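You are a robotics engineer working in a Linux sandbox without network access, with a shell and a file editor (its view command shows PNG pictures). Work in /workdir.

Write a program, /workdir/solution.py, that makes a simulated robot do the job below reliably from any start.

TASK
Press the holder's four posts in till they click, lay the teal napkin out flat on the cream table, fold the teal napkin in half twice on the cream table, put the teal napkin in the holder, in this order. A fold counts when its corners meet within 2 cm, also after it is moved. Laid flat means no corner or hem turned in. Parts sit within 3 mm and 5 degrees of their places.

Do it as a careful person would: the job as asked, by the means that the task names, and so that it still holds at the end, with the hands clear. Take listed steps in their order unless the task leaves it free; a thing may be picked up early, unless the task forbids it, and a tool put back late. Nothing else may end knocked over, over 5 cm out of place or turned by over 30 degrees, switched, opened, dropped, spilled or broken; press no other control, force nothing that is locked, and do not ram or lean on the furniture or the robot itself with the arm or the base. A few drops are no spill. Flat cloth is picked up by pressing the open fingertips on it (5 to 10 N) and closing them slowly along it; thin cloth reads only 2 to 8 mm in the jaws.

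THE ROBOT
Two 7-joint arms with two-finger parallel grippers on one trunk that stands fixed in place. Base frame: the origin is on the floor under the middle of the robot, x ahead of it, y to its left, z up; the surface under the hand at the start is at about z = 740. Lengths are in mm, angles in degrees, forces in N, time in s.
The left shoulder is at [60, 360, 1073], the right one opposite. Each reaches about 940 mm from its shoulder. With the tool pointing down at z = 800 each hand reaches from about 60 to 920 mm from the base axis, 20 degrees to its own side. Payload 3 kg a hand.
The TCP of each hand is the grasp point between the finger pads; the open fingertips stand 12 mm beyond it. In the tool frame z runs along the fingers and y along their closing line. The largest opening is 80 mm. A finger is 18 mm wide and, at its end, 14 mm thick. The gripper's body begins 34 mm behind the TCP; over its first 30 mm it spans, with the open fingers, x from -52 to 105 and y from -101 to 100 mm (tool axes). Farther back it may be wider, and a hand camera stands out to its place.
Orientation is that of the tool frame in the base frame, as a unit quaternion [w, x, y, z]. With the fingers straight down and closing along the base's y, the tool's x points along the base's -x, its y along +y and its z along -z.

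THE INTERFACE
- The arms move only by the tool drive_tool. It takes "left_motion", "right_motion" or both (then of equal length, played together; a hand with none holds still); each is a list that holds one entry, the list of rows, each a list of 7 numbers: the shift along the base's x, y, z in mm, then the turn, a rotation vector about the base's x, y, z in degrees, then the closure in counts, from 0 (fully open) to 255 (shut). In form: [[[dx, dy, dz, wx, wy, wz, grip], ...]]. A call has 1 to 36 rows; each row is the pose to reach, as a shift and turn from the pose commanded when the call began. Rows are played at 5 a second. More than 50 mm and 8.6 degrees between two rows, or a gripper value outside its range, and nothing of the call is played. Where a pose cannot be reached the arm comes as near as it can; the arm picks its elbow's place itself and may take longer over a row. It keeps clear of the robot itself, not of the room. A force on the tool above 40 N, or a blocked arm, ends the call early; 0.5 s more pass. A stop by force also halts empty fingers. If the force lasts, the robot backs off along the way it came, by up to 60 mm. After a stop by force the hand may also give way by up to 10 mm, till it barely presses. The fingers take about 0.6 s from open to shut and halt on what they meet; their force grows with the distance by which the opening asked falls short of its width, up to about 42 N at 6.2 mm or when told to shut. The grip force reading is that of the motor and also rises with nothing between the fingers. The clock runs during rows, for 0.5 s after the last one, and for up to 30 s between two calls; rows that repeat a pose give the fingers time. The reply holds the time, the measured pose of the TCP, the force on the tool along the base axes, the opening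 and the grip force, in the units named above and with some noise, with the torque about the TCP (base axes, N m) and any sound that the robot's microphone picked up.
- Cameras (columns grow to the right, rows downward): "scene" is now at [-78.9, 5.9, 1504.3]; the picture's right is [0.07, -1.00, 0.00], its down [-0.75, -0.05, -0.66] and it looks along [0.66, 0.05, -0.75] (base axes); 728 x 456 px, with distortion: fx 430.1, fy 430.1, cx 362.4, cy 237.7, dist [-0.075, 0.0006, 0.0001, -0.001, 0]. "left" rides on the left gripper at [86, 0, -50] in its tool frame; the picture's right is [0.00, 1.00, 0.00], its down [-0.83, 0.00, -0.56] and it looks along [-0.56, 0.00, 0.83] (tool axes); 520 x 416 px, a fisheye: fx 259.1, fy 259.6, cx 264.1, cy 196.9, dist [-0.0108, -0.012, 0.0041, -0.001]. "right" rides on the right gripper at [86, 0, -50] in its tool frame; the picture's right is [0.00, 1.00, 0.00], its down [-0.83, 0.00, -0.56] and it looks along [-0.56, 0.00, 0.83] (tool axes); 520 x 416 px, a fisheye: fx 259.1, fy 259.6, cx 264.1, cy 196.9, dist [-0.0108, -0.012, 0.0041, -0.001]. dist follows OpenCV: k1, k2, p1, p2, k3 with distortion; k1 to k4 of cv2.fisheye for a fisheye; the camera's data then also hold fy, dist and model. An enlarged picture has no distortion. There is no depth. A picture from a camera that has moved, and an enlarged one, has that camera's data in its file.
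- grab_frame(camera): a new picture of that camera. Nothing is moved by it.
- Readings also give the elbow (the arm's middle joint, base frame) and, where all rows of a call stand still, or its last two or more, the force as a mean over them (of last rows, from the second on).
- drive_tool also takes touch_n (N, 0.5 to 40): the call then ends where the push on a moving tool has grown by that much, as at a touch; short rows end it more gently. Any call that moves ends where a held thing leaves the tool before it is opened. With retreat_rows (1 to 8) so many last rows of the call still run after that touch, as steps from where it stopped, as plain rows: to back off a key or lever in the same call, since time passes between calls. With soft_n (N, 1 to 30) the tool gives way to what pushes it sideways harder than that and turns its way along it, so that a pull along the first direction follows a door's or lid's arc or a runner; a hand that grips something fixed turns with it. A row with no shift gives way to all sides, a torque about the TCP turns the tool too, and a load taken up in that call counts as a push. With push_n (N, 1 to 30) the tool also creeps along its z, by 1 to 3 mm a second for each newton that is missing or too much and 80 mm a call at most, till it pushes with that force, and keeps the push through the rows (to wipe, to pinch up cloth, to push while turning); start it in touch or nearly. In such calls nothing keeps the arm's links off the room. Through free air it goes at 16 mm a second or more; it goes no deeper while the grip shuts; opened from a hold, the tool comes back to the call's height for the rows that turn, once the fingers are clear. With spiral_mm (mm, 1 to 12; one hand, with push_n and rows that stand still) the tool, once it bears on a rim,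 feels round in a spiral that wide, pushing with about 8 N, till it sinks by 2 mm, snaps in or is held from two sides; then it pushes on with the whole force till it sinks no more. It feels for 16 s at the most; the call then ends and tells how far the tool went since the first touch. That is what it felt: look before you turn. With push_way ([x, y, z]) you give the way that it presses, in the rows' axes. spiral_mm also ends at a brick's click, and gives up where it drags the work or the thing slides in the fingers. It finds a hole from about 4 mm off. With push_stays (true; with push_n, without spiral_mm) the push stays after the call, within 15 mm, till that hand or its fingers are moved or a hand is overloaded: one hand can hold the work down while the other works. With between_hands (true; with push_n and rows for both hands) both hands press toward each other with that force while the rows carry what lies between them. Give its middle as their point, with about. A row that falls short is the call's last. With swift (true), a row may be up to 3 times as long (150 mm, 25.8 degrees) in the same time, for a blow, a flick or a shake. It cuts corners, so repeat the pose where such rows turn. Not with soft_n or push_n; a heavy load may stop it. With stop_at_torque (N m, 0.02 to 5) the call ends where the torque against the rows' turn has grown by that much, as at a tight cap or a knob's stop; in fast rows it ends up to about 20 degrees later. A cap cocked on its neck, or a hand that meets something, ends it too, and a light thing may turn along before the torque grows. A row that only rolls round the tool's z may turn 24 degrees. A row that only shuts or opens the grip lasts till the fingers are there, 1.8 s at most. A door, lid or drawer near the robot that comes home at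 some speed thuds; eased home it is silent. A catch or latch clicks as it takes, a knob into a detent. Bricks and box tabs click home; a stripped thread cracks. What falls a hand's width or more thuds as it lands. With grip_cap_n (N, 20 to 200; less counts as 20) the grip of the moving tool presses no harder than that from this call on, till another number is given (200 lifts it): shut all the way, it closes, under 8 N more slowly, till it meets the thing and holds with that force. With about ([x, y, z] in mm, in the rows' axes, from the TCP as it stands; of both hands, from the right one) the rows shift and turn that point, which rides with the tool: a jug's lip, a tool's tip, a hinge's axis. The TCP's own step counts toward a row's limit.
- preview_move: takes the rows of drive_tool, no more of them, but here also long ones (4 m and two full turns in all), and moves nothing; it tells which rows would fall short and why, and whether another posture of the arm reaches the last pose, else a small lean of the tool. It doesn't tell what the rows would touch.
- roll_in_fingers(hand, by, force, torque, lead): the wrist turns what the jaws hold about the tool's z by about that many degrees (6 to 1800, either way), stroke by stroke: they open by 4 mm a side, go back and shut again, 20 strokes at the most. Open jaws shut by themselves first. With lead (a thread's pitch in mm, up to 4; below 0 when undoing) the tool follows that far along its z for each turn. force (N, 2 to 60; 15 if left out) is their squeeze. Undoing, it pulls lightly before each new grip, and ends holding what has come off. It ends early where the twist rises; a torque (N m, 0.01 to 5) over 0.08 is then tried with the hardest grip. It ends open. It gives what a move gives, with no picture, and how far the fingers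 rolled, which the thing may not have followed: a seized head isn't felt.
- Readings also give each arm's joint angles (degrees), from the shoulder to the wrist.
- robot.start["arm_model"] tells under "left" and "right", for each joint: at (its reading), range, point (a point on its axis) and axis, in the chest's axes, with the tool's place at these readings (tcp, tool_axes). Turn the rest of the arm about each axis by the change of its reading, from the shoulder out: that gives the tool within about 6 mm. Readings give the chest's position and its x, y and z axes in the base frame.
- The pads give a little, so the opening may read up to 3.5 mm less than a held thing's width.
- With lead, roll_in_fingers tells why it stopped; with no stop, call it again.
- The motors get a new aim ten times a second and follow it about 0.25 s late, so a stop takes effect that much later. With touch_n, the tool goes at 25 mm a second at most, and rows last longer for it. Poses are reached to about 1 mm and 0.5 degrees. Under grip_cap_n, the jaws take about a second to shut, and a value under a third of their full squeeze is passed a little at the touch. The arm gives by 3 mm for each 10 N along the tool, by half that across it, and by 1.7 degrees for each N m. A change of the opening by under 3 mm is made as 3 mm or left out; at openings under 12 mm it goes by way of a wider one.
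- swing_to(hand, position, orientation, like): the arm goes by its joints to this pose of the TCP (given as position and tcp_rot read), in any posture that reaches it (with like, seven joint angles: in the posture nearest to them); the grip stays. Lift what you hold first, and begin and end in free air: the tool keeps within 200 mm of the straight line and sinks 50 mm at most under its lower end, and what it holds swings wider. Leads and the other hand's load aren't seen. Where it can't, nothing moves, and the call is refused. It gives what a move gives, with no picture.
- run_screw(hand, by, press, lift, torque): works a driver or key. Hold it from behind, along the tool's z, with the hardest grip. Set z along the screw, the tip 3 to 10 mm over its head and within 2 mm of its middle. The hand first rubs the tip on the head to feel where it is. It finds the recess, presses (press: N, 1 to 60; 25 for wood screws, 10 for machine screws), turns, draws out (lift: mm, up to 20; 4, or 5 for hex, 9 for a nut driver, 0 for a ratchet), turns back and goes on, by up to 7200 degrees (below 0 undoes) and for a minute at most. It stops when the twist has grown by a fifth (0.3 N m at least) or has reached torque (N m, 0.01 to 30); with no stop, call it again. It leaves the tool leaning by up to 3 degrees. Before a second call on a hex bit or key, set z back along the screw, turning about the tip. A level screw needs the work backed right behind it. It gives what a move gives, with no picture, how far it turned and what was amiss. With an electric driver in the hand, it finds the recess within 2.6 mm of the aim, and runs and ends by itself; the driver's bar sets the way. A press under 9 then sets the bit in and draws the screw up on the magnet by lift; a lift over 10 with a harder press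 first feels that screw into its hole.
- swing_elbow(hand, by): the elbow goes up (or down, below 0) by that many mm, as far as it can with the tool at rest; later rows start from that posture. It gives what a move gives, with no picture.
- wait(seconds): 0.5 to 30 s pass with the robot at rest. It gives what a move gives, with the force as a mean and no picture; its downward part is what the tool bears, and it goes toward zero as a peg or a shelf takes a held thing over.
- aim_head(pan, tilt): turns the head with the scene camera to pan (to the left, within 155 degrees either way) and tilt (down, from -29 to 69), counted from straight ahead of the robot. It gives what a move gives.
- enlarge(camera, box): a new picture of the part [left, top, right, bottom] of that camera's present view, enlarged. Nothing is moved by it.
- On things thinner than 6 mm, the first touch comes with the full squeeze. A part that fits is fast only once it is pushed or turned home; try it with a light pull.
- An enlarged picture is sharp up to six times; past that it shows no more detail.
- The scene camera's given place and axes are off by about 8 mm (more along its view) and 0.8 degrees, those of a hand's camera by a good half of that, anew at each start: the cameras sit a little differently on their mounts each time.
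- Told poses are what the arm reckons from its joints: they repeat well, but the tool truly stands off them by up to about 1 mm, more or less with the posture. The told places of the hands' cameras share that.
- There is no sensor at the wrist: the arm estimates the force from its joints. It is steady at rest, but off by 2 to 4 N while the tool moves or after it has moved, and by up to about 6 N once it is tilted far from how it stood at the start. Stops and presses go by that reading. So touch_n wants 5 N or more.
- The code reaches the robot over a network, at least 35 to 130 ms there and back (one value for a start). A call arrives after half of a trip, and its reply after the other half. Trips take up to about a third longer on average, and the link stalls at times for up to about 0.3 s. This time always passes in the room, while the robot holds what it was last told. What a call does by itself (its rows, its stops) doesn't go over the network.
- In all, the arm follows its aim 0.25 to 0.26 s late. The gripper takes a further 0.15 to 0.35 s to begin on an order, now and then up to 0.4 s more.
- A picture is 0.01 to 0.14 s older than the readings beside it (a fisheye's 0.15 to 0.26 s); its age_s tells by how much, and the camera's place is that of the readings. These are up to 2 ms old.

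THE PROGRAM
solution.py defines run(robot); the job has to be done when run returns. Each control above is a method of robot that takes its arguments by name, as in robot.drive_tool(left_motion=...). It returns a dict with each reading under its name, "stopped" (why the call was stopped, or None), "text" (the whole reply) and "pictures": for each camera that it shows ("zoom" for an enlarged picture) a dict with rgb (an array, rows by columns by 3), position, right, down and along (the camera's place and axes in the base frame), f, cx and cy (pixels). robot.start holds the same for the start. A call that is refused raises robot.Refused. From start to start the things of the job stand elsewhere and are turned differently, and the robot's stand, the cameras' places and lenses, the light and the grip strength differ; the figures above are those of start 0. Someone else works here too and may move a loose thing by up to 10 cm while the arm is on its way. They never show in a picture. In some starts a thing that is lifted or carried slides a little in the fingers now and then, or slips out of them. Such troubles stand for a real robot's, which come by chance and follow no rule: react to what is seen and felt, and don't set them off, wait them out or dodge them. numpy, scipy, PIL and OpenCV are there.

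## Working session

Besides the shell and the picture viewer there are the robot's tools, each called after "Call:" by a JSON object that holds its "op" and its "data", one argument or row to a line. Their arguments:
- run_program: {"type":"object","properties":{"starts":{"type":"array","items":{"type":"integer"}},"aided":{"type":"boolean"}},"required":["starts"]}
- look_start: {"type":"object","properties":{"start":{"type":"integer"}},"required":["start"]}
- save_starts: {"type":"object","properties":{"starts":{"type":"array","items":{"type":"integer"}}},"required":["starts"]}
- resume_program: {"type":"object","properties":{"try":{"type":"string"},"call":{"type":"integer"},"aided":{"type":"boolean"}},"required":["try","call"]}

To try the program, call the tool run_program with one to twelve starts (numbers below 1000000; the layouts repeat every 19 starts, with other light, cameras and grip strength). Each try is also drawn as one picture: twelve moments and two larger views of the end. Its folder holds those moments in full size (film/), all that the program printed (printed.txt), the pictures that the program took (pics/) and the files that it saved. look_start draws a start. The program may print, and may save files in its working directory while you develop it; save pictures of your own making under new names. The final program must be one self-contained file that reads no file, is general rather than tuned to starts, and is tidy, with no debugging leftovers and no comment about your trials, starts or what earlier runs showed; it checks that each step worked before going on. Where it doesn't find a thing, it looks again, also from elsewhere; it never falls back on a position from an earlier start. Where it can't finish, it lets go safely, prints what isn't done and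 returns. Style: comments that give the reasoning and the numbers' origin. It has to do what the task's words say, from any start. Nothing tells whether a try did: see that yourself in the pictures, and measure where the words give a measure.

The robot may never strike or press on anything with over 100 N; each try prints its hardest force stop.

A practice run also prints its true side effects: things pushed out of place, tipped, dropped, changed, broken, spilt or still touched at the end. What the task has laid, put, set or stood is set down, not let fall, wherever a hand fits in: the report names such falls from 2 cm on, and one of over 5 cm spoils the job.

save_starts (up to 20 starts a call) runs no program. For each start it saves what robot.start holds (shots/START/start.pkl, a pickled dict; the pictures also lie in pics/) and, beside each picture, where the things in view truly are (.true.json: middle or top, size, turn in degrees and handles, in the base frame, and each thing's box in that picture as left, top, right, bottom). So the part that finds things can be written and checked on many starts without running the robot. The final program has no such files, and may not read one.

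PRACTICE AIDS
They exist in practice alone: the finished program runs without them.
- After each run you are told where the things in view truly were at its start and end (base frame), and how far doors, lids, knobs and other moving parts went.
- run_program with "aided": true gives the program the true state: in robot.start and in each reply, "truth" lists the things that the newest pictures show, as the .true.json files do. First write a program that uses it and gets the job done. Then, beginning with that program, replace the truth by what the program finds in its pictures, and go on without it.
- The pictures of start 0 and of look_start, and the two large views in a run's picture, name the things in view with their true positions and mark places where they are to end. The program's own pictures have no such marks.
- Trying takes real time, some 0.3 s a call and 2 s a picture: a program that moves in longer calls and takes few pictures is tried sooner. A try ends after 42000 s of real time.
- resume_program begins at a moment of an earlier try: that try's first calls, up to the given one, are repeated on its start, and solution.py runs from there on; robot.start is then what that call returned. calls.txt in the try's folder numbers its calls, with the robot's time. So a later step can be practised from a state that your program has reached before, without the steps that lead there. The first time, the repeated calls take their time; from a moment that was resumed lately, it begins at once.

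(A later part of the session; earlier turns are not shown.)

```bash
cd /workdir && cat src/g_napkin.py | head -520
```

```text
# ---- Steps 2 to 4: the napkin ----

STRETCHES = (420.0, 380.0, 340.0)   # corners are held about 320 apart along a hem, 450 across the middle
CREASE_FLAP = 27.0      # so much of the folded napkin turns up whole into the jaws; more would buckle
MARGIN = 12.0           # the first fold leaves so much of the lower half bare, for a hand to take it by
SLANT = -55.0           # the way in which the first fold is laid; both arms still reach round it
TEAL_AREA = (NAPKIN - LINE) ** 2
POINTED = 46.0          # 14 mm behind its tip an open corner is 30 to 39 wide, one that is turned in over 50
WHOLE = 0.71            # a hem turned in leaves its cells under this share; the fingers' ridges take them to 0.75
PASSABLE, ASKEW = 20.0, 50.0
NEAREST_X = 310.0       # the hands fold up no closer to the trunk
LEFTMOST_LANE = 165.0   # farther left the arms come too close as they turn the napkin
LOW_REACH = 810.0       # from the shoulder, with as much lean as keeps the hand's camera off the table
# By what the napkin is held: how far it then trails, how deep it hangs, and (way to go, height) at the end of laying it.
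LANDING = ((55, 32), (22, 9), (0, 8))
LAYS = {"tip": (440.0, 415.0, LANDING), "tips": (345.0, 318.0, LANDING), "hem": (370.0, 336.0, ((70, 50), (0, 30)))}
# A brisk start, as (way gone, height over the hem's touch) row by row. The cloth swings back by some 30 degrees
# in a quarter of its period of 1 s; coming down so, even a creased hem trails and does not tuck under.
FLING = np.array([(0, 10), (145, -10), (243, -118), (320, -200)])
OVERHANG = 70.0         # three times as deep as a tuck; from about 130 on the napkin would slide off the table
# Laying down the strip that hangs doubled, as (way to go, height, lean). Its halves spread like a tent;
# fingers that point back take the front one behind the vertical, so that it trails too.
DOUBLED_LAY = ((235, 200, -40), (235, 170, -40), (135, 110, -40), (65, 48, -40), (40, 27, -29), (20, 12, -18), (0, 10, -6))
# Laying the folded napkin in the holder, as (place from its middle, height, lean). The corners pass over the posts.
LOADING = ((-70, 245, -40), (-84, 170, -40), (14, 110, -40), (48, 48, -40), (62, 27, -29), (72, 13, -18), (80, 13, -12))


class Napkin:
    """Lays the napkin flat, folds it twice and puts it in the holder."""

    def __init__(self, room):
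        self.room, self.rig, self.hands = room, room.rig, Hands(room)
        self.near, self.far = room.table[0] + np.array([-0.5, 0.5]) * TABLE_SIZE[0]
        self.hem_x = max(self.near + 30, 430.0)     # from a near hem that lies here the left hand can lift it high
        self.laid = None    # where the hands last let go, and the way they were going
        self.tried = []     # (hand, place) of the pinches made so far
        self.chance = np.random.default_rng(0)

    @property
    def spot(self):
        """Where the first fold is made: at 655 mm both wrists are well bent, if the far wall leaves room."""
        x = min(655.0, self.room.table[0] + 35)
        return np.array([x, max(x - 575, self.room.table[1] + 32)])

    def clear_lane(self):
        """Slides the holder to the table's right edge; the work is done between it and the block."""
        room = self.room
        room.slide_holder(np.array([750.0, room.table[1] - TABLE_SIZE[1] / 2 + 142,
                                    90 * round(room.holder[2] / 90)]), 15.0, 8.0)
        room.refind_block()
        right = placed(rectangle(HOLDER_SIDE, HOLDER_SIDE), room.holder)[:, 1].max()
        left = placed(rectangle(*BLOCK_SIZE), room.block)[:, 1].min()
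        room.lane = min(right + 280, max((right + left) / 2, left - 225), LEFTMOST_LANE)
        log("lane", round(self.room.lane), "near", round(self.near), "between", round(right), round(left)); dump_state(room)  # DEV

    def see(self, tag="", level=TABLE_Z + 2):
        """The napkin's outline from the head, which turns if it has to search."""
        room = self.room
        room.park()
        for aim in HEAD_AIMS:
            view, cream = room.look_from(aim), room.cream["scene"]
            rough = Outline(view, cream, room.table, level)
            if rough.found:
                low, high = rough.points.min(0) - 60, rough.points.max(0) + 60
                view = self.rig.enlarge(view, [(x, y, level) for x in (low[0], high[0]) for y in (low[1], high[1])])
                outline = Outline(view, cream, room.table, level)
                if outline.found:
                    keep(room, tag, view); log("SEE", tag, "#%d" % (len(SAVED) - 1), outline.box.round(), round(outline.length), round(outline.width), "fill", round(outline.fill, 3), "cell", outline.cells[[15, 7, 3]].round(2).tolist(), "area", round(outline.area / 1000), "C", sum(t.true for t in outline.tips), told(self.rig), "t", round(self.rig.now["time_s"]))  # DEV
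                    return outline
        raise Trouble("the napkin is not to be seen")

    def sight(self, outline, pinches, poses):
        """Hovers, and returns each hand's view and the shift that it calls for; None if that fails."""
        if not self.hands.hover(pinches, poses):
            log("  hover failed", self.hands.poses())  # DEV
            return None
        views, shifts = {}, {}
        for hand, pinch in pinches.items():
            view, cream = self.room.look(hand), self.room.cream[hand]
            shift, agreement = outline.shift_to(view, cream, pinch.place)
            keep(self.room, "hover", view, hand); log("  shift", hand, shift, round(agreement, 2))  # DEV
            if agreement < 0.3:     # it has been moved; flat cloth in its place scores 0.8 and more, a heap 0.5
                return None
            found = pinch.corner and find_corner(view, cream, pinch.corner[0] + shift, *pinch.corner[1:], 26.0)
            if pinch.corner: log("  end", hand, found and found[0] - pinch.corner[0], found and near_truth(self.rig, found[0], *pinch.corner[1:]))  # DEV
            views[hand], shifts[hand] = view, found[0] - pinch.corner[0] if found else shift
        return views, shifts

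    def lay_way(self, hold, end, ahead, grip):
        """The way that lays the hanging cloth down behind the hands, which stop at `end`.

        Where there is room, they go farther than it is long, which draws it straight.
        """
        (length, hang, last), angle = LAYS[grip], wrap(angle_of(ahead), 180)
        for lead in (140, 110, 80, 55, 30, 10, -15, -30)[0 if hold.gap else 3:]:
            start = end - (length + lead) * ahead
            if start[0] > NEAREST_X and self.hands.passable([hold.poses(start, TOUCH_Z + hang + 35, angle)]):
                break
        first = FLING * [min(1.0, (length + lead - 80) / FLING[-1, 0]), 1] if hold.gap else ((0, 5), (lead + 25, -55))
        marks = [(length + lead - gone, hang + z) for gone, z in ((0, 35), *first)] + list(last)
        return [hold.poses(end - back * ahead, TOUCH_Z + z, angle) for back, z in marks]

    # -- laying it flat --

    def is_pointed(self, place, out, brush=False):
        """Whether a hand sees the corner near that place lie open; if it may, it brushes a blunt one and looks again."""
        room = self.room
        for brushed in (not brush, True):
            stroke = self.hands.stroke(place, out)
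            if stroke is None:
                log("  no stroke", place)  # DEV
                break
            hand, lookout, way = stroke
            room.park([OTHER[hand]])
            room.travel(hand, lookout, rest=1)
            view = room.look(hand)
            found = find_tip(view, room.cream[hand], place, out)
            keep(room, "corner", view, hand); log("  corner", hand, place.astype(int), found and (found[0].astype(int), found[1]), corner_truth(self.rig, view, place))  # DEV
            if found is None:
                break
            way, place = [pose.moved(at(found[0] - place, 0)) for pose in way], found[0]
            if found[1] < POINTED:
                return True
            if brushed or not all(room.clear(hand, pose, 0.0) for pose in way):
                break
            room.travel(hand, way[0].at_height(TRAVEL_Z))
            self.hands.brush(hand, way)
        return False

    def trailed(self, place):
        """How far behind the hands a place lay when they last let go."""
        return 0.0 if self.laid is None else (self.laid[0] - place) @ self.laid[1]

    def slide(self, outline, *legs):
        """Slides the lying napkin through each leg's stops (x, y, angle of the hands); returns its outline then, or None."""
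        hands, ways = self.hands, [self.hands.glide_way(leg) for leg in legs]
        self.room.park()
        if not (all(ways) and hands.passable(sum(ways, [])) and self.rig.can_follow(hands.approach(ways[0][0]) + sum(ways, []))):
            log("  no glide", legs, [bool(w) for w in ways])  # DEV
            return None
        if self.sight(outline, {hand: Pinch(pose.p[:2], pose.yaw, GLIDE_JAWS) for hand, pose in ways[0][0].items()}, ways[0][0]):
            self.laid = None
            for way in ways:
                hands.glide(way)
            return self.see("slid")
        return None

    def scrape(self, outline):
        """Hangs the near hem over the table's edge and draws it back, which opens whatever is tucked under there.

        The fingers stand near the hem that leads, for cloth pleats if more than about 130 mm of it is pushed.
        """
        (right, _), (far_right, _), (far_left, _), (left, _) = outline.corners()
        hem, angle = (left.place + right.place) / 2, wrap(angle_of(left.place - right.place) - 90)
        depth, lane = dist(hem, (far_left.place + far_right.place) / 2) - 100, self.room.lane
        log(" scrape")  # DEV
        return self.slide(outline, [(*(hem + 125 * heading(angle)), angle), (self.near - OVERHANG + 125, lane, 0)],
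                          [(self.near - OVERHANG + depth, lane, 0), (self.hem_x + depth, lane, 0)])

    def turn(self, outline, way):
        """Turns the napkin by a quarter, with the fingers on a diagonal, which keeps it square."""
        start, x, y = wrap(outline.box[2], 90) - 45 * way, self.hem_x + NAPKIN / 2, self.room.lane - 10
        log(" turn", way)  # DEV
        return self.slide(outline, [(*outline.box[:2], start), (x, y, 0), (x, y, 45 * way)])

    def mend(self, outline, doubtful):
        """Opens those of its four corners that are doubtful, with their hems; returns the outline, or None if that fails."""
        def is_sound(k, brush=False):
            tip, out = outline.corners()[k]
            log("  quarter", k, round(outline.quarter_share(tip.place, out), 2))  # DEV
            return outline.quarter_share(tip.place, out) > WHOLE and self.is_pointed(tip.place, out, brush)

        flawed, scraped = [doubt and not is_sound(k) for k, doubt in enumerate(doubtful)], [False] * 4
        while outline and any(flawed):
            # Hem k ends at corner k: the near one, the right one and so on. Of equal needs, the least turn wins.
            needs = {k: int(flawed[k - 1]) + int(flawed[k]) for k in (0, 3, 1, 2) if not scraped[k]}
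            if not any(needs.values()):
                return None
            hem = max(needs, key=needs.get)
            if hem == 0:
                # The brush is for what is turned in on top; it comes second, as it would set the crease of a tuck.
                outline, scraped[0] = self.scrape(outline), True
                for k in (0, 3):
                    flawed[k] = bool(outline) and flawed[k] and not is_sound(k, True)
            else:
                way = -1 if hem == 1 else 1
                outline, flawed, scraped = self.turn(outline, way), list(np.roll(flawed, way)), list(np.roll(scraped, way))
        return outline and self.see("mended")

    def lay_flat(self):
        """Takes the napkin up and lays it down till it lies flat, and returns its outline."""
        grip = None
        for _ in range(40):
            outline = self.see("s0")
            nearly = grip == "hem" or outline.cells[15] > 0.78 and outline.area > 0.96 * TEAL_AREA
            if outline.area > 0.78 * TEAL_AREA and outline.fill > 0.85:
                # Corners that were held by their tips are left ridged; the next hold, by a hem, sees to those.
                mended = self.mend(outline, [nearly or self.trailed(tip.place) > 190 for tip, _ in outline.corners()])
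                outline = mended or self.see("s0b")
                if nearly and mended and outline.cells[15] > WHOLE and outline.area > 0.95 * TEAL_AREA:
                    log('FLAT')  # DEV
                    return outline
            for _, grip, pinches, way in self.moves(outline):
                if self.spread(outline, grip, pinches, way):
                    break
            else:
                raise Trouble("no part of the napkin can be reached")
        raise Trouble("the napkin would not lie flat")

    def tip_worth(self, tip):
        """How likely a tip is one of the napkin's corners; they hang lowest, so they trail when it is laid down."""
        return ((3.0 if tip.true else np.interp(tip.opening, (60, 100, 140), (1.6, 1.0, 0.2)))
                + np.interp(self.trailed(tip.place), (70, 220), (0, 2)))

    def pair_worth(self, outline, a, b):
        """How likely two tips are the ends of one hem; from those the napkin hangs flat."""
        span, line = dist(a.place, b.place), unit(b.place - a.place)
        worth = self.tip_worth(a) + self.tip_worth(b) + np.interp(span, (150, 340, 390, 430), (0, 1.5, 1.5, -3))
        # Between opposite corners the outline is much longer than a hem.
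        worth += np.interp(abs(wrap(a.along - b.along, outline.girth)), (400, 480), (0, -5))
        # A true corner's hems run off at 135 degrees to its way out.
        return worth + sum(np.interp(tip.out @ way, (-0.96, -0.86, -0.5, -0.2), (-2, 1.5, 1.5, 0))
                           for tip, way in ((a, line), (b, -line)) if tip.true)

    def tip_pinch(self, tip):
        """A corner buckles best along a hem. A blunt tip may be a corner that is turned in; the pinch keeps behind that."""
        depth = 38 if tip.true else np.interp(tip.opening, (100, 115), (38, 48))
        return Pinch(tip.place - depth * tip.out, angle_of(tip.out) + 45, free=True)

    def moves(self, outline):
        """(worth, grip, pinches, way along x) of the ways to take the napkin up and lay it down more open.

        An edge is drawn the way it faces, so the cloth doesn't turn over in the fingers.
        """
        moves = [(self.tip_worth(tip) - dist(tip.place, SHOULDER[hand][:2]) / 300, "tip", {hand: self.tip_pinch(tip)}, -1)
                 for tip in outline.tips for hand in HANDS]
        for left, right in itertools.permutations(outline.tips, 2):
            span, angle = dist(left.place, right.place), wrap(angle_of(left.place - right.place) - 90)
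            pinches = {"left": self.tip_pinch(left), "right": self.tip_pinch(right)}
            # The arms need more room when one hand is behind the other, and most with the right one ahead.
< truncated lines 241-249 >
... rakes = {hand: hem_pinch(tip.place, -way * heading(angle), -SIDE[hand] * heading(angle + 90))
                         for hand, tip in zip(HANDS, (left, right))}
                moves.append((worth + 3 + 8 * whole, "hem", rakes, way))

        def rank(move):     # a pinch that has left the cloth where it was is not worth making again and again
            repeats = sum(hand in move[2] and dist(place, move[2][hand].place) < 12 for hand, place in self.tried[-12:])
            return repeats - move[0] - 0.6 * self.chance.random()

        return sorted(moves, key=rank)

    def spread(self, outline, grip, pinches, way):
        """Takes the napkin up by those pinches, draws it taut and lays it down; False if no way is found."""
        hands, lane, high = self.hands, self.room.lane, TOUCH_Z + LAYS[grip][1] + 35
        # A single tip is drawn aslant, so that it and the corner that trails each come to lie on one hand's side.
        ahead, middle = heading(130) if grip == "tip" else way * heading(0), np.array([600.0, lane])

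        def end(hold):
            if way < 0:
                return np.array([self.hem_x + 20 * (grip != "hem"), lane + 160 * (grip == "tip")])
            reach = SHOULDER["right"][0] + math.sqrt(LOW_REACH ** 2 - (lane - hold.gap / 2 - SHOULDER["right"][1]) ** 2)
            return np.array([min(reach, max(815, self.near + 400), self.far - 125), lane])

        def lift(hold):
            return hold.lift_way(middle, high)

        def lay(hold, gap=0.0):
            hold.gap = hold.gap and max(hold.gap, gap)
            return [hold.poses(middle, high)] + self.lay_way(hold, end(hold), ahead, grip)

        poses = hands.plan(pinches, lambda hold: lift(hold) + lay(hold, STRETCHES[-1] if grip == "tips" else 295))
        if poses is None:
            return False
        log(" move", grip, way, {h: p.place.astype(int) for h, p in pinches.items()})  # DEV
        self.tried += [(hand, pinch.place) for hand, pinch in pinches.items()]
        sights = self.sight(outline, pinches, poses)
        if sights is None:
            return True
        poses = shifted(poses, sights[1])
        hands.pinch(poses)
        for hand, pose in poses.items():
            deeper = pose.moved(at(12 * unit(outline.middle - pose.p[:2]), 0))
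            if not hands.holds(hand) and pinches[hand].free and self.room.clear(hand, deeper, 56.0):
                hands.pinch({hand: deeper}, 56.0)
        if all(map(hands.holds, poses)) and hands.carry(lift(Hold(hands.poses())), 200):
            hands.untwist()
            if grip == "tips":
                hands.draw_taut(next((gap for gap in STRETCHES if hands.passable(lay(Hold(hands.poses()), gap))), 320), 8.0)
            else:
                hands.draw_taut(Hold(hands.poses()).gap + 40, 3.0)
            log("  hang", round(Hold(hands.poses()).gap), [self.rig.width(h) for h in poses])  # DEV
            self.laid, down = (end(Hold(hands.poses())), ahead), lay(Hold(hands.poses()))
            if grip == "tip":
                hands.carry(down[1:2], 150, rest=4) and hands.carry(down[2:], 150)
            elif hands.carry(down[1:2], 150) and hands.fling(down[2:6]) and hands.carry(down[6:], 150) and grip == "hem":
                hands.iron_out()
                return True
        hands.let_go()
        return True

    # -- folding --

    def take(self, poses, patch=None):
        """Pinches, and lets go again unless all hold and the left hand sees that patch of table bared of every layer."""
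        hands = self.hands
        held = hands.pinch(poses)
        probe(hands, "held")  # DEV
        if held and patch is not None:
            hands.shift(40 * UP, speed=100, rest=1)
            view = self.room.look("left")
            left_behind = teal_in(view, self.room.cream["left"], patch).mean()
            keep(self.room, "behind", view, "left"); SAVED[-1]["patch"] = patch; log("  left behind", round(left_behind, 2))  # DEV
            held = left_behind < 0.6
        if not held:
            hands.unpinch(poses)
        return held

    def take_hem(self, outline, route):
        """Takes up the near hem by its corners, if a route then leads on; True if both hands hold."""
        out, reach = outline.side(180)
        along = {hand: SIDE[hand] * left_of(out) for hand in HANDS}
        pinches = {hand: hem_pinch(outline.box[:2] + reach * out - NAPKIN / 2 * along[hand], -out, along[hand]) for hand in HANDS}
        poses = self.hands.plan(pinches, route)
        sights = poses and self.sight(outline, pinches, poses)
        if not sights: log("  no edge", poses, {h: self.hands.stances(h, p) for h, p in pinches.items()})  # DEV
        return sights and self.take(shifted(poses, sights[1]))

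    def take_across(self, outline, ahead, behind, route, **options):
        """Takes up all layers along the line that has so much of the cloth behind it; True if both hands hold."""
        line, length = left_of(ahead), min(2 * behind, 2 * outline.side(angle_of(ahead))[1])
        rim = outline.box[:2] + outline.side(angle_of(line))[1] * line + (behind - length / 2) * ahead
        pinches = crease_pinches(rim, ahead, **options)
        poses = self.hands.plan(pinches, route)
        sights = poses and self.sight(outline, pinches, poses)
        if not sights:
            log("  no middle", poses)  # DEV
            return False
        views, shifts = sights

        def edge(hand, guess, inward):
            return find_edge(views[hand], self.room.cream[hand], guess, inward)

        across = edge("left", rim - 0.6 * (behind - length / 2) * ahead, -line)
        across = (shifts["left"] @ line if across is None else -across) * line
        for hand, depth in (("left", 45), ("right", 140)):
            rear, front = (edge(hand, rim - depth * line + s * ahead, way * ahead) for s, way in ((-behind, 1), (length - behind, -1)))
            if rear is None or front is None:
                along = shifts[hand] @ ahead
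            elif length > 1.5 * behind:     # the two ends' errors cancel
                along = (rear - front) / 2
            else:                           # the crease may stand up, so it only sets bounds
                along = np.clip(rear, *(length - behind - front + np.array([-8, 10])))
            shifts[hand] = across + along * ahead
            log("  ends", hand, rear, front, round(length), along)  # DEV
        C = corners(self.rig); log("  middle", C is not None and ((C[:, :2] - rim - shifts["left"]) @ np.array([ahead, line]).T).round().astype(int).tolist())  # DEV
        return self.take(shifted(poses, shifts), level_grid(rim + across, -line, ahead, (14, 30), (-5, 5)))

    def arc(self, hold, hem, ahead, foot):
        """The last quarter of a fold, up to 30 mm over the lower half, which lies `ahead` of its hem.

        The fingertips end `foot` short of that hem, and keep inside the circle that would draw the cloth taut.
        """
        marks = [[NAPKIN / 2, 4] + (NAPKIN / 2 - foot - slack) * heading(turn)
                 for turn, slack in ((102, 26), (119, 26), (135, 22), (151, 12), (164, 10))] + [(foot + 1, 30)]
        return [hold.poses(hem + s * ahead, TOUCH_Z + z, wrap(angle_of(ahead), 180)) for s, z in marks]

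    def fold_over(self, way, hem, ahead, foot):
        """Goes that way and on along the arc; True if the hands still hold at its end.

        The hands' cameras see where the lower half's corners have come to lie, and the arc is set by that.
        """
        hands, hold = self.hands, Hold(self.hands.poses())
        for part, speed in ((slice(0, 3), 140), (slice(3, 4), 100), (slice(4, 5), 70)):
            if not hands.carry(way + self.arc(hold, hem, ahead, foot)[part], speed, rest=2):
                return False
            way, line, middles = [], left_of(ahead), {}
            for hand in HANDS:
                view, out = self.room.look(hand), SIDE[hand] * line
                found = find_corner(view, self.room.cream[hand], hem + NAPKIN / 2 * out, ahead, -out, 50.0)
                keep(self.room, "arc", view, hand); log("  lying", hand, found and ((found[0] - NAPKIN / 2 * out - hem) @ np.array([ahead, line]).T, near_truth(self.rig, found[0], ahead, -out)))  # DEV
                if found is not None:
                    middles[hand] = found[0] - NAPKIN / 2 * out
            if len(middles) == 2:
                # The ends are a side apart along the line, so what they differ by square to it is the hem's turn.
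                ahead = unit(ahead - line * ((middles["left"] - middles["right"]) @ ahead) / NAPKIN)
            hem = np.mean(list(middles.values()), 0) if middles else hem
        return hands.carry(self.arc(hold, hem, ahead, foot)[5:], 70)

    def fold_first(self, outline):
        """Lifts the napkin by its near hem, lays its lower half down aslant, and comes back over that.

        Aslant, because the hands can't stand behind each other as close as the second fold would need.
        """
        hands, ahead, foot = self.hands, heading(SLANT), HEM_INSET + MARGIN
        foot += np.random.default_rng(int(self.rig.now['time_s'] * 10)).choice([-3, 0, 3]); log(' foot', foot)  # DEV
        hem, hang = self.spot - NAPKIN / 4 * ahead, LAYS["hem"][1]

        def lead(hold):
            return next((s for s in (-140, -120, -100) if hold.poses(hem + s * ahead, TOUCH_Z + hang + 35, SLANT)), -80)

        def run_up(hold):   # more than half is laid down; rolling that back keeps the upper half taut
            marks = [*FLING[:3] + [lead(hold), hang], (NAPKIN / 2 + 38, NAPKIN / 2 - 62)]
            return [hold.poses(hem + s * ahead, TOUCH_Z + z, SLANT) for s, z in marks]

        def lift(hold):
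            return hold.lift_way(hem + lead(hold) * ahead, TOUCH_Z + hang + 35, SLANT)

        def route(hold):    # the cameras have to be on the side of the lower hem
            return max(map(abs, hold.yaws.values())) < 45 and lift(hold) + run_up(hold) + self.arc(hold, hem, ahead, foot)

        if self.take_hem(outline, route):
            if hands.carry(lift(Hold(hands.poses())), 180):
                hands.untwist()
                hands.draw_taut(Hold(hands.poses()).gap + 40, 3.0)
                probe(hands, "hang")  # DEV
                way = run_up(Hold(hands.poses()))
                if hands.fling(way[:3]) and self.fold_over(way[3:], hem, ahead, foot):
                    return hands.iron_out()
            hands.let_go()

    def fold_second(self, outline):
        """Lifts the strip by its middle, so that it hangs doubled, and lays it down.

        An end of two layers could only be taken by a deep loop, which would leave its corners creased.
        """
        hands, end = self.hands, np.array([620.0, min(160.0, self.room.lane + 90)])    # the holder needs the room on its right

        def lay(hold):
            return [hold.poses(end - [back, 0], TOUCH_Z + z, 0, lean) for back, z, lean in DOUBLED_LAY]

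        def lift(hold):
            return hold.lift_way(end - [130, 0], TOUCH_Z + DOUBLED_LAY[0][1])

        if self.take_across(outline, outline.side(0)[0], NAPKIN / 2, lambda hold: lift(hold) + lay(hold), push=LAYERS_PUSH):
            hold = Hold(hands.poses())
            if hands.carry(lift(hold) + lay(hold)[:1], 120, rest=4):
                probe(hands, "hang")  # DEV
                hands.carry(lay(hold)[1:], 90)
                probe(hands, "down")  # DEV
            hands.let_go()

    def strip_misfit(self, outline):
        """About how far the corners are from meeting: each half sticks out by half of it."""
        return max(abs(outline.length - 367), 2 * abs(outline.width - 180), 400 * (0.945 - outline.fill))

    def square_misfit(self, outline):
        return max(2 * abs(outline.length - 192), abs(outline.width - 180), 400 * (0.945 - outline.fill))

    # -- into the holder --

    def fetch_holder(self, outline):
        """Slides the holder to where both hands reach all of it, with room for the right one between it and the napkin."""
        room = self.room
        room.slide_holder(np.array([max(535.0, self.near + 125), outline.points[:, 1].max() - NAPKIN / 2 - 55 - HOLDER_SIDE / 2,
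                                    90 * round(room.holder[2] / 90)]), 15.0, 8.0)

    def load(self, outline):
        """Takes the folded napkin by its second crease, and lays it down between the posts.

        The crease springs up a little, so one finger can push it upright against the other, which pins the layers.
        """
        hands, holder, (out, _) = self.hands, self.room.holder, outline.side(0)
        angle = wrap(holder[2], 90)

        def lay(hold):
            return [hold.poses(holder[:2] + s * heading(angle), HOLDER_Z + TIP + z, angle, lean) for s, z, lean in LOADING]

        def lift(hold):
            return [hold.poses(hold.middle - 90 * out, HOLDER_Z + TIP + LOADING[0][1], hold.angle)]

        if self.take_across(outline, out, NAPKIN / 2 - CREASE_FLAP + LAYERS_JAWS / 2, lambda hold: lift(hold) + lay(hold),
                            sweep=-LAYERS_JAWS / 2 * out, step=4 * LAYER, push=5.0):
            hold = Hold(hands.poses())
            if hands.carry(lift(hold) + lay(hold)[:1], 130, rest=4):
                probe(hands, "hang")  # DEV
                hands.carry(lay(hold)[1:], 90)
            probe(hands, "down")  # DEV
            hands.let_go()

    def is_loaded(self, outline):
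        own = own_places(outline.points, self.room.holder)
        return np.abs(own).max() < 125 and outline.length < 205 and outline.width > 145 and outline.fill > 0.88

    def halve(self, outline, fold, misfit):
        """Makes a fold and checks it; returns the folded napkin's outline, or None if it has come out wrong."""
        area = outline.area
        for _ in range(3):
            fold(outline)
            outline = self.see(fold.__name__)
            gaps(self.rig, fold.__name__, outline.side(0)[0])  # DEV
            if outline.area < 0.92 * area:     # else it has not been got hold of
                break
        log(" misfit", round(misfit(outline)))  # DEV
        if misfit(outline) < (24 if fold == self.fold_first else 30): return outline  # DEV
        return outline if misfit(outline) < PASSABLE else None

    def put_in_holder(self, outline):
        """True once the folded napkin is seen to lie between the posts."""
        for _ in range(3):
            self.fetch_holder(outline)
            outline = self.see("fetched")
            if self.square_misfit(outline) > ASKEW:
                break
            self.load(outline)
            outline = self.see("loaded", HOLDER_Z + 4)
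            gaps(self.rig, "loaded", heading(0))  # DEV
            if self.room.level_at(outline.middle) > TABLE_Z:
                return self.is_loaded(outline)
            outline = self.see()
        return False

    def run(self):
        """Where a step has failed its check, it all begins again with laying the napkin flat."""
```

```bash
cd /workdir && sed -n 236,252p src/g_napkin.py; sed -n 518,560p src/g_napkin.py; cat src/h_main.py; cat src/f_cloth.py
```

```text
                 for tip in outline.tips for hand in HANDS]
        for left, right in itertools.permutations(outline.tips, 2):
            span, angle = dist(left.place, right.place), wrap(angle_of(left.place - right.place) - 90)
            pinches = {"left": self.tip_pinch(left), "right": self.tip_pinch(right)}
            # The arms need more room when one hand is behind the other, and most with the right one ahead.
            if (not -60 < angle < 100 or dist(*(pinch.place for pinch in pinches.values()))
                    < np.interp(angle, (-60, -30, 35, 60), (260, 165, 165, 210))):
                continue
            worth = self.pair_worth(outline, left, right) - abs(angle) / 50
            way = 1 if ((left.place + right.place) / 2 - outline.middle) @ heading(angle) > 0 else -1
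            whole = outline.wholeness(left.place, right.place) if 315 < span < 390 else 0.0
            moves.append((worth + 4 * whole, "tips", pinches, way))
            if whole > 0.5 and all(tip.opening < 122 for tip in (left, right)):
                rakes = {hand: hem_pinch(tip.place, -way * heading(angle), -SIDE[hand] * heading(angle + 90))
                         for hand, tip in zip(HANDS, (left, right))}
                moves.append((worth + 3 + 8 * whole, "hem", rakes, way))


    def run(self):
        """Where a step has failed its check, it all begins again with laying the napkin flat."""
        for _ in range(5):
            self.clear_lane()
            outline = self.halve(self.lay_flat(), self.fold_first, self.strip_misfit)
            outline = outline and self.halve(outline, self.fold_second, self.square_misfit)
            if outline and self.put_in_holder(outline):
                return
            outline = self.see()
            if self.room.level_at(outline.middle) > TABLE_Z:
                self.hands.heap_aside(outline, [])
        raise Trouble("the napkin is not folded and in the holder")
# ---- The job ----

def press_posts(room):
    if not (room.survey() or room.survey()):
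        raise Trouble("the holder's holes could not be made out")
    Posts(room).run()
    log("posts done", room.rig.now["time_s"])  # DEV


def stow_napkin(room):
    Napkin(room).run()


def tidy_up(room):
    """Slides the holder back to where it stood, and takes the hands clear."""
    if room.home is not None and not (room.slide_holder(room.home) or room.holder_at(room.home, 40.0, 25.0)):
        raise Trouble("it would not slide there")
    room.park()


def attempt(room, step, undone):
    """True if the step gets done; else it tells what is left undone, and the hands let go."""
    try:
        step(room)
        return True
    except (Trouble, room.rig.robot.Refused) as trouble:
        print(f"Not done: {undone} ({trouble}).")
        log("TROUBLE", trouble)  # DEV
        room.let_go()
        return False


def run(robot):
    room = Room(robot)
    if attempt(room, press_posts, "pressing all four posts in, and the napkin's steps"):
        attempt(room, stow_napkin, "folding the napkin and putting it in the holder")
    attempt(room, tidy_up, "putting the holder back in its place")
    n = Napkin(room); o = n.see("end", HOLDER_Z + 6); gaps(room.rig, "end", heading(0)); log(" end", n.is_loaded(o), room.holder, room.home)  # DEV
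# ---- Handling cloth ----

PINCH_JAWS = 44.0           # narrower jaws raise no ridge in a cloth this stiff
PINCH_PUSH = 7.0            # the task gives 5 to 10 N
LAYERS_PUSH = 9.0           # two layers need more to buckle
LAYERS_JAWS = 47.0          # from wider jaws the ridge comes flat-topped and falls over to one side
HEM_INSET, HEM_FOOT = 4.0, 11.0     # a hem is held so far in from it, with so much beyond the outer finger
CREASE_HOLDS = (9.0, 168.0)         # how far from the hems of a strip the hands hold it
LAYER = 0.67                # the cloth's thickness
FULL_JAWS = 14.0            # one layer reads about 1.8 in the jaws, a ridge of several up to 12
ARM_GAP = 185.0             # arms that come closer dodge each other, the left elbow toward the wall
TOUCH_Z = TABLE_Z + TIP     # the TCP with the fingertips on the table
OVER_POSTS = 835.0          # the TCP with the fingertips 10 mm over a post
# A brush, as (way out from a corner's tip, fingertips over the table): high enough to turn a
# standing flap of 16 mm over by its tip, and then down on that flap.
BRUSH = ((-40, 6), (-12, 9), (12, 9), (12, 1))
GLIDE_GAP, GLIDE_JAWS, GLIDE_PUSH = 240.0, 60.0, 5.0    # four fingertips in a row then span most of the napkin


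class Pinch:
    """Where open jaws come down on the cloth, and the angle across which they close; if `free`, others will do.

    The hand shifts by `sweep` as they close; at half the jaws' width one finger stands still and the other rakes.
    If that one is on the bare table, `step` is the thickness of the cloth under the first.
    A pinch that has to be exact names the `corner` (place, way inward, way along) by which it is set.
    Of its `tilts`, those near `tilt` are the best.
    """

    def __init__(self, place, angle, jaws=PINCH_JAWS, sweep=(0.0, 0.0), free=False, step=0.0, corner=None,
                 tilts=(0, 6, -6, 12, -15, 22, -28), tilt=0, push=PINCH_PUSH):
        self.place, self.angle, self.jaws, self.free, self.tilt = np.array(place), angle, jaws, free, tilt
        self.sweep, self.step, self.corner, self.tilts, self.push = np.array(sweep), step, corner, tilts, push

    def roll(self, opening):
        """The lean that keeps both fingertips down at that opening."""
        return math.degrees(self.step / (max(opening, 12.0) + FINGER[1])) * unit(self.sweep)


def hem_pinch(corner, inward, along):
    """Rakes a single corner along its hem, so that no more than a short foot is left beyond the fingers."""
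    return Pinch(corner + HEM_INSET * inward + (PINCH_JAWS / 2 + HEM_FOOT) * along, angle_of(inward),
                 sweep=PINCH_JAWS / 2 * along, corner=(corner, inward, along))


def crease_pinches(rim, ahead, **options):
    """Both hands' pinches on a line across the strip, from a place on its hems; they lean apart to stand so close."""
    return {hand: Pinch(rim - depth * left_of(ahead), angle_of(ahead) + 90, LAYERS_JAWS, tilts=(9, 12, 15, 6), tilt=10, **options)
            for hand, depth in zip(HANDS, CREASE_HOLDS)}


def arm_gap(poses):
    """The least distance between the middles of two arms, from above the hands to the elbows."""
    def line(hand, pose):
        wrist, z = wrist_of(hand, pose), pose.rot[:, 2]
        joints = np.array([pose.p - 150 * z, pose.p - WRIST_BACK * z, wrist, elbow_of(hand, wrist)])
        return np.linspace(joints[:-1], joints[1:], 12).reshape(-1, 3)

    return spatial.distance.cdist(*itertools.starmap(line, poses.items())).min() if len(poses) == 2 else np.inf


class Hold:
    """The hands that hold the cloth, moving as one body. Its angle is square to the line between them;
    a single hand turns and leans with its arm."""

    def __init__(self, poses):
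        places = [poses[hand].p[:2] for hand in HANDS if hand in poses]
        self.middle, self.gap = np.mean(places, 0), dist(places[0], places[-1])
        self.angle = wrap(angle_of(places[0] - places[-1]) - 90) if self.gap else bearing(*poses, self.middle)
        self.yaws = {hand: pose.yaw - self.angle for hand, pose in poses.items()}
        # Hands that stand close keep their lean along that line, which holds their wrists apart.
        self.splays = {hand: pose.lean @ heading(self.angle + 90) if 0 < self.gap < 220 else 0.0 for hand, pose in poses.items()}

    def poses(self, middle, z, angle=0.0, prefer=0.0):
        """The hands' poses there, leaning along that angle as nearly as preferred as their reach allows; or None."""
        angle = angle if self.gap else bearing(*self.yaws, middle)
        ahead = heading(angle)
        places = {hand: middle + SIDE[hand] * self.gap / 2 * left_of(ahead) for hand in self.yaws}
        # Where a wrist runs out of turn, it twists the cloth a little.
        yaws = {hand: np.clip(np.clip(yaw + angle, *(bearing(hand, places[hand]) + 0.99 * np.array(ROLL_RANGE[hand]))),
                              yaw + angle - 20, yaw + angle + 20) for hand, yaw in self.yaws.items()}
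        # The right hand may lean back some more, to keep its wrist off the left forearm.
        for lean, duck in itertools.product((0, 8, -8, 16, -16, 24, -24, 32, -32, 40, -40, 48, 56),
                                            (0, 8, 16, 24) if self.gap and angle < -20 else (0,)):
            poses = {hand: Pose(at(places[hand], z), yaws[hand],
                                (prefer + lean - duck * (hand == "right")) * ahead + self.splays[hand] * left_of(ahead))
                     for hand in places}
            if all(reaches(hand, pose) for hand, pose in poses.items()) and arm_gap(poses) >= ARM_GAP:
                return poses
        return None

    def lift_way(self, middle, z, angle=0.0):
        """Up by 200 mm at the most, and on in an even turn to that place."""
        low = min(z, TOUCH_Z + 200)
        return [self.poses(self.middle + t * (middle - self.middle), low + t * (z - low),
                           self.angle + t * (angle - self.angle)) for t in np.linspace(0, 1, 5)]


def shifted(poses, shifts):
    """The hands' poses, each shifted level. Hands that stand close keep their gap, or the arms would dodge each other."""
    hold = Hold(poses)
    if 0 < hold.gap < 175:
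        line = left_of(heading(hold.angle))
        mean = np.mean([shift @ line for shift in shifts.values()])
        shifts = {hand: shift + (mean - shift @ line) * line for hand, shift in shifts.items()}
    return {hand: pose.moved(at(shifts[hand], 0)) for hand, pose in poses.items()}


class Hands:
    """Pinches, carries and lets go of the napkin."""

    def __init__(self, room):
        self.room, self.rig = room, room.rig
        self.pinches = {}
        self.raked = {}     # to which side of its heading each hand has raked: 1, -1, or 0 for a plain pinch

    # -- planning --

    @staticmethod
    def apart(poses):
        """Whether the hands' bodies keep 8 mm between them, and the arms as much as the robot wants."""
        if arm_gap(poses) < ARM_GAP:
            return False
        body = np.vstack([np.reshape(np.meshgrid(*map(np.linspace, low, high, (4, 9, 3))), (3, -1)).T
                          for low, high in HAND_BOXES])
        return all(np.linalg.norm(own - np.clip(own, low, high), axis=1).min() > 8
                   for own in ((one.p + body @ one.rot.T - other.p) @ other.rot
                               for one, other in itertools.permutations(poses.values(), 2))
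                   for low, high in HAND_BOXES)

    def passable(self, way):
        """Whether shut hands may stand at each of a list of {hand: pose}."""
        return all(way) and all(all(self.room.clear(hand, pose, 0.0) for hand, pose in poses.items()) and self.apart(poses)
                                for poses in way)

    def stances(self, hand, pinch):
        """(cost, pose) of the best ways in which a hand can make that pinch."""
        out = []
        for turn in np.arange(-360, 361, 22.5 if pinch.free else 180):
            yaw = wrap(pinch.angle, 180) + turn
            poses = (tilted(at(pinch.place, self.room.level_at(pinch.place) + dip(tilt)), yaw, tilt) for tilt in pinch.tilts)
            # With the wrist nearly straight the arm misjudges its push, by as much as 60 N.
            poses = (pose for pose in poses if self.room.clear(hand, pose, pinch.jaws)
                     and wrist_bend(hand, pose) > (24 if pinch.free else 18))
            out += [(0.3 * abs(wrap(turn, 90)) + abs(pose.tilt - pinch.tilt) ** 1.1 + 0.1 * abs(yaw - bearing(hand, pinch.place))
                     + 20 * (wrist_bend(hand, pose) < 24), pose)
                    for pose in itertools.islice(poses, 1 if pinch.free else None)]
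        return sorted(out, key=lambda option: option[0])[:7 if pinch.free else None]

    def approach(self, poses):
        """The way to over those poses; the wrists do their turning while the hands are still far apart."""
        def between(hand, along, turned):
            start, end = self.rig.pose(hand), poses[hand].at_height(TRAVEL_Z + 30)
            turn = start.blend(end, turned)
            return Pose(start.blend(end, along).p, turn.yaw, turn.lean)

        return [{hand: between(hand, *shares) for hand in poses} for shares in ((0.3, 0.5), (0.6, 1), (1, 1))]

    def plan(self, pinches, route):
        """The best poses for {hand: pinch} from which `route` finds the hold a clear way; or None."""
        options = itertools.product(*(self.stances(hand, pinch) for hand, pinch in pinches.items()))
        previews = 0
        for option in sorted(options, key=lambda option: sum(cost for cost, _ in option)):
            poses = {hand: pose for hand, (_, pose) in zip(pinches, option)}
            way = self.apart(poses) and route(Hold(poses))
            if way and self.passable(way):
                if self.rig.can_follow(self.approach(poses) + [poses] + way):
                    return poses
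                previews += 1
                if previews == 3:
                    break
        return None

    # -- moving --

    def holds(self, hand):
        return EMPTY_JAWS < self.rig.width(hand) < FULL_JAWS

    def poses(self, hands=None):
        return {hand: self.rig.pose(hand) for hand in hands or self.pinches}

    def shift(self, by, hands=None, **options):
        return self.rig.go({hand: pose.moved(by) for hand, pose in self.poses(hands).items()}, **options)

    def untwist(self):
        """Rows twist the left arm bit by bit, which would send its elbow to the wall once the hand is drawn in."""
        if "left" in self.pinches and self.rig.now["left_joint angles"][2] < -8:
            self.room.untwist(9.0)

    def hover(self, pinches, poses):
        """Takes the open hands to over their poses; False if they didn't get there."""
        self.pinches = dict(pinches)
        jaws = max(pinch.jaws for pinch in pinches.values())
        way = self.approach(poses)
        self.rig.follow({h: [stop[h] for stop in way] + [pose.at_height(TRAVEL_Z)] for h, pose in poses.items()},
                        speed=225, opening=jaws, rest=1)
        self.untwist()
        return all(dist(self.rig.pose(h).p, pose.at_height(TRAVEL_Z).p) < 8 for h, pose in poses.items())

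    def descend(self, poses, jaws=None):
        """Comes down to those poses; from a post's height on by touch, since things may have been moved."""
        self.rig.go({h: pose.at_height(max(min(self.rig.pose(h).p[2], OVER_POSTS), pose.p[2] + 20)) for h, pose in poses.items()},
                    speed=150, opening=jaws)
        self.rig.go(poses, speed=40, touch_n=12)

    def press(self, force, hands):
        """Lets the hands creep down till they push with that force."""
        for _ in range(5):
            self.rig.play({h: [(self.rig.pose(h), self.rig.opening[h])] * 5 for h in hands}, push_n=force, push_way=STRAIGHT_DOWN)
            if min(self.rig.force(hand)[2] for hand in hands) > 0.7 * force:
                break

    def work_jaws(self, opening, shifts, push=0.0):
        """Takes the jaws evenly to an opening while each hand of {hand: shift} shifts level, with that push if any.

        A fingertip that moves on the bare table may judder, which reads as a push and ends the call; then it goes on.
        """
        starts, done = {hand: self.rig.opening[hand] for hand in shifts}, dict.fromkeys(shifts, 0.0)

        def row(hand, pose, t):
            gaps = [starts[hand] + share * (opening - starts[hand]) for share in (done[hand], t)]
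            roll = self.pinches[hand].roll(min(gaps)) - self.pinches[hand].roll(gaps[0])
            return Pose(pose.p + at((t - done[hand]) * shifts[hand], 0), pose.yaw, pose.lean + roll), gaps[1]

        for _ in range(5):
            rows = max(2, round(10 * (1 - min(done.values()))))
            steps = {h: [row(h, pose, t) for t in [*np.linspace(done[h], 1, rows + 1)[1:], 1, 1]]
                     for h, pose in self.poses(shifts).items()}
            if not self.rig.play(steps, **(dict(push_n=push, push_way=STRAIGHT_DOWN) if push else {}))["stopped"]:
                break
            for hand in shifts:
                done[hand] = np.clip((self.rig.width(hand) - starts[hand]) / (opening - starts[hand]), 0, 1)
                self.rig.opening[hand] = self.rig.width(hand) if self.rig.width(hand) > 12 else opening
            if push:
                self.press(push, shifts)

    def pinch(self, poses, jaws=None):
        """From above, presses the fingers on the cloth, closes them and lifts a little; True if all hold."""
        pinches = {hand: self.pinches[hand] for hand in poses}
        self.raked.update({h: round(unit(pinches[h].sweep) @ heading(pose.yaw + 90)) for h, pose in poses.items()})
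        self.descend({h: Pose(pose.p + 10 * UP, pose.yaw, pose.lean + pinches[h].roll(pinches[h].jaws))
                      for h, pose in poses.items()}, jaws)
        l0 = [self.rig.pose(h).lean for h in poses]  # DEV
        push = max(pinch.push for pinch in pinches.values())
        self.press(min(push, PINCH_PUSH), poses)
        off = [np.r_[self.rig.pose(h).p[2] - poses[h].p[2], self.rig.pose(h).lean - l] for h, l in zip(poses, l0)]; f = [self.rig.force(h)[2] for h in poses]  # DEV
        if push > PINCH_PUSH:   # in two stages, since the hand creeps the faster the more is missing
            self.press(push, poses)
        self.work_jaws(0.0, {h: pinch.sweep for h, pinch in pinches.items()}, push)
        self.rig.go({h: Pose(self.rig.pose(h).p + 20 * UP, pose.yaw, pose.lean) for h, pose in poses.items()}, speed=60)
        log("  pinch", *poses.values(), "off", *off, "F", np.array(f), "w", [self.rig.width(h) for h in poses], "t", self.rig.now["time_s"])  # DEV
        return all(map(self.holds, poses))

    def unpinch(self, poses):
        """Undoes a pinch made at those poses: opening under a push draws the ridge flat again."""
        self.descend({h: pose.moved(at(self.pinches[h].sweep, 10)) for h, pose in poses.items()})
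        self.press(GLIDE_PUSH, poses)
        self.work_jaws(max(pinch.jaws for pinch in self.pinches.values()) + 4, {h: -self.pinches[h].sweep for h in poses}, GLIDE_PUSH)
        self.rise()

    def carry(self, way, speed, rest=1):
        """Takes the hands through a list of {hand: pose}; True if they get to its end and still hold.

        A call also ends early where a part of the cloth slips or an elbow has to dodge, so it goes on from there.
        """
        way = list(filter(None, way))
        for _ in range(4 if way else 0):
            way = [self.poses()] + way
            reply = self.rig.follow({h: [poses[h] for poses in way[1:]] for h in self.pinches}, speed, rest=rest)
            now = self.poses()
            if all(dist(now[h].p, way[-1][h].p) < 8 for h in now) or not all(map(self.holds, now)):
                if not all(map(self.holds, now)): log("  lost", now, [self.rig.width(h) for h in now])  # DEV
                return all(map(self.holds, now))
            log("  short", now, [l for l in reply["text"].splitlines() if "out of reach" in l])  # DEV
            leg = np.argmin([sum(dist(a[h].p, now[h].p) + dist(now[h].p, b[h].p) - dist(a[h].p, b[h].p) for h in now)
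                             for a, b in zip(way, way[1:])])
            if "blocked" in str(reply["stopped"]) or max(np.linalg.norm(self.rig.force(hand)) for hand in now) > 25:
                self.rig.go({h: pose.blend(way[leg][h], 40 / max(dist(pose.p, way[leg][h].p), 40)) for h, pose in now.items()})
                self.room.mind_elbow("left")
                break
            way = way[leg + 1:]
        return False

    def fling(self, way):
        """Comes to rest at the first of a list of {hand: pose} and goes through the others in one row each."""
        if not (all(way) and self.carry(way[:1], 150, rest=6)):
            return False
        rows = {hand: [pose] for hand, pose in self.poses().items()}
        for (hand, poses), (last, stop) in itertools.product(rows.items(), zip(way, way[1:])):
            turn = math.hypot(stop[hand].yaw - poses[-1].yaw, dist(stop[hand].lean, poses[-1].lean))
            turned = poses[-1].blend(stop[hand], 22 / max(turn, 22))       # a swift row may turn by 25 degrees
            poses.append(Pose(poses[-1].p + stop[hand].p - last[hand].p, turned.yaw, turned.lean))
        t = self.rig.now["time_s"]  # DEV
        self.rig.play({h: [(pose, self.rig.opening[h]) for pose in poses[1:]] for h, poses in rows.items()}, swift=True)
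        log("  fling", round(self.rig.now["time_s"] - t, 1), Hold(way[0]).middle, [round(dist(self.rig.pose(h).p, way[-1][h].p)) for h in rows])  # DEV
        return all(map(self.holds, rows))

    def draw_taut(self, most, ease):
        """Parts the hands slowly till the cloth pulls, and eases off, or till they are `most` apart."""
        hold = Hold(self.poses())

        def part(by, **options):
            way = at(left_of(heading(hold.angle)) * by / 2, 0)
            return self.rig.go({h: pose.moved(SIDE[h] * way) for h, pose in self.poses().items()}, **options)

        if len(self.pinches) == 2 and hold.gap < most and part(most - hold.gap, speed=14, touch_n=6)["stopped"]:
            f = [self.rig.force(h)[1] for h in HANDS]  # DEV
            part(-ease, speed=40)
            log("  taut", round(hold.gap), round(Hold(self.poses()).gap), np.array(f), np.array([self.rig.force(h)[1] for h in HANDS]))  # DEV

    def set_down(self):
        """Where a carry has ended early, one hand keeps the cloth and takes it down to the middle of the lane."""
        high = [h for h, pose in self.poses().items() if self.holds(h) and pose.p[2] > self.room.level_at(pose.p) + TIP + 40]
        if high:
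            hand = max(high, key=HANDS.index)
            log("  set down", self.poses())  # DEV
            if self.pinches.pop(OTHER[hand], None):
                self.rig.set_jaws([OTHER[hand]], PINCH_JAWS)
                self.room.park([OTHER[hand]])
            spot = np.array([self.room.table[0] - 20, self.room.lane])
            goal = self.room.pose_at(hand, at(within_reach(hand, spot, 730.0), OVER_POSTS))
            self.room.travel(hand, goal, TOUCH_Z + 250, speed=150)
            self.descend({hand: goal.at_height(self.room.level_at(goal.p) + TIP + 14)})

    def rise(self):
        self.shift(40 * UP, speed=70)
        self.rig.go({h: pose.at_height(max(pose.p[2], TRAVEL_Z + 55)) for h, pose in self.poses().items()})

    def let_go(self, way=-1):
        """Opens the jaws and rises. After a rake the finger that stood still does so again; with `way` 1, the other."""
        self.set_down()
        jaws = min(FULL_OPEN, 14 + max(pinch.jaws for pinch in self.pinches.values()))
        self.work_jaws(jaws, {h: way * self.raked[h] * jaws / 2 * heading(pose.yaw + 90) for h, pose in self.poses().items()})
        self.rise()

    def iron_out(self):
        """From 30 mm up, lays a held hem down and draws its corners out under the outer fingers.

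        The hands come down inward, so the feet beyond the fingers trail and cannot tuck under.
        """
        line = left_of(heading(Hold(self.poses()).angle))
        self.rig.go({h: Pose(at(pose.p[:2] - SIDE[h] * 12 * line, TOUCH_Z + 6), pose.yaw, pose.lean)
                     for h, pose in self.poses().items()}, speed=40)
        self.press(4.0, HANDS)
        probe(self, "down")  # DEV
        jaws = PINCH_JAWS + HEM_FOOT + 3
        self.work_jaws(jaws, {h: SIDE[h] * (12 + jaws / 2) * line for h in HANDS}, 4.0)
        self.rise()

    def heap_aside(self, outline, avoid):
        """Lifts the napkin by a pinch near its middle, but off the places to avoid, and heaps it on open table."""
        spot = self.room.open_spot(130.0)

        def route(hold):
            return [hold.poses(place, TOUCH_Z + z) for place, z in
                    ((hold.middle, 150), (hold.middle, 350), (spot - [50, 0], 350), (spot, 150), (spot + [40, 0], 25))]

        places = [place for place in Chart(outline.middle, 120.0, 20.0).grid(0)[..., :2].reshape(-1, 2)
                  if outline.depth(place) > 20 and all(dist(place, other) > 45 for other in avoid)]
        for place, hand in itertools.product(sorted(places, key=lambda place: dist(place, outline.middle)), HANDS):
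            pinches = {hand: Pinch(place, 0, 56.0, free=True)}
            poses = self.plan(pinches, route)
            if poses:
                if self.hover(pinches, poses) and self.pinch(poses):
                    self.carry(route(Hold(self.poses())), 120)
                return self.let_go()

    def glide_way(self, stops):
        """The list of {hand: pose} as the middle between the hands goes through those (x, y, angle); or None."""
        stops, ways = np.vstack([np.linspace(a, b, 4) for a, b in zip(stops, stops[1:])]), []
        for hand in HANDS:
            options = ([tilted(at(placed((0, SIDE[hand] * GLIDE_GAP / 2), stop), TABLE_Z + dip(tilt)), stop[2], tilt) for stop in stops]
                       for tilt in (0, -8, 8, -16, 16, -24, -30))
            ways.append(next((way for way in options if all(
                self.room.clear(hand, pose, GLIDE_JAWS) and wrist_bend(hand, pose) > 22 for pose in way)), []))
        return [dict(zip(HANDS, poses)) for poses in zip(*ways)] or None

    def glide(self, way):
        """From just above, presses the open fingers on the lying cloth and slides it along that way; this leaves no crease."""
        self.rig.go({hand: pose.moved(40 * UP) for hand, pose in way[0].items()}, speed=150)
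        self.descend({hand: pose.moved(10 * UP) for hand, pose in way[0].items()})
        self.press(GLIDE_PUSH, HANDS)
        self.rig.follow({hand: [poses[hand].at_height(pose.p[2]) for poses in way[1:]] for hand, pose in self.poses().items()},
                        speed=55, rest=2, push_n=GLIDE_PUSH, push_way=STRAIGHT_DOWN)
        log("  glide", *self.poses().values(), [round(dist(self.rig.pose(h).p, way[-1][h].p)) for h in HANDS], *(self.rig.force(h) for h in HANDS))  # DEV
        self.shift(40 * UP, speed=100)

    def stroke(self, place, out):
        """(hand, pose to look from, poses of a brush outward over a corner); or None.

        The camera stands over the cloth, since from outside a flap that stands up would look like the point.
        """
        strokes = []
        for hand, tilt, turn in itertools.product(HANDS, (0, 12, -15, 22, -28), range(-180, 181, 15)):
            yaw = bearing(hand, place) + turn
            cost = abs(tilt) + 0.05 * abs(turn) - 10 * SIDE[hand] * out[1] - 60 * min(heading(yaw) @ out, 0.3)
            strokes.append((cost, hand, yaw, tilt))
        for _, hand, yaw, tilt in sorted(strokes):
            way = [tilted(at(place + step * out, TABLE_Z + dip(tilt) + gap), yaw, tilt) for step, gap in BRUSH]
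            lookout = tilted(at(place - 70 * out + (50 - 2.8 * tilt) * heading(yaw), TRAVEL_Z), yaw, tilt)
            if (all(self.room.clear(hand, pose, 0.0) for pose in (way[0], way[-1], lookout))
                    and all(reaches(hand, pose.at_height(TRAVEL_Z + 55)) for pose in (way[0], lookout))):
                return hand, lookout, way
        return None

    def brush(self, hand, way):
        """Makes that stroke with shut fingers, and rests on the corner, since a crease gives slowly."""
        self.descend({hand: way[0]}, 0.0)
        self.rig.follow({hand: way[1:]}, speed=25, rest=8, touch_n=12)
        self.shift(25 * UP, [hand], speed=80)
```

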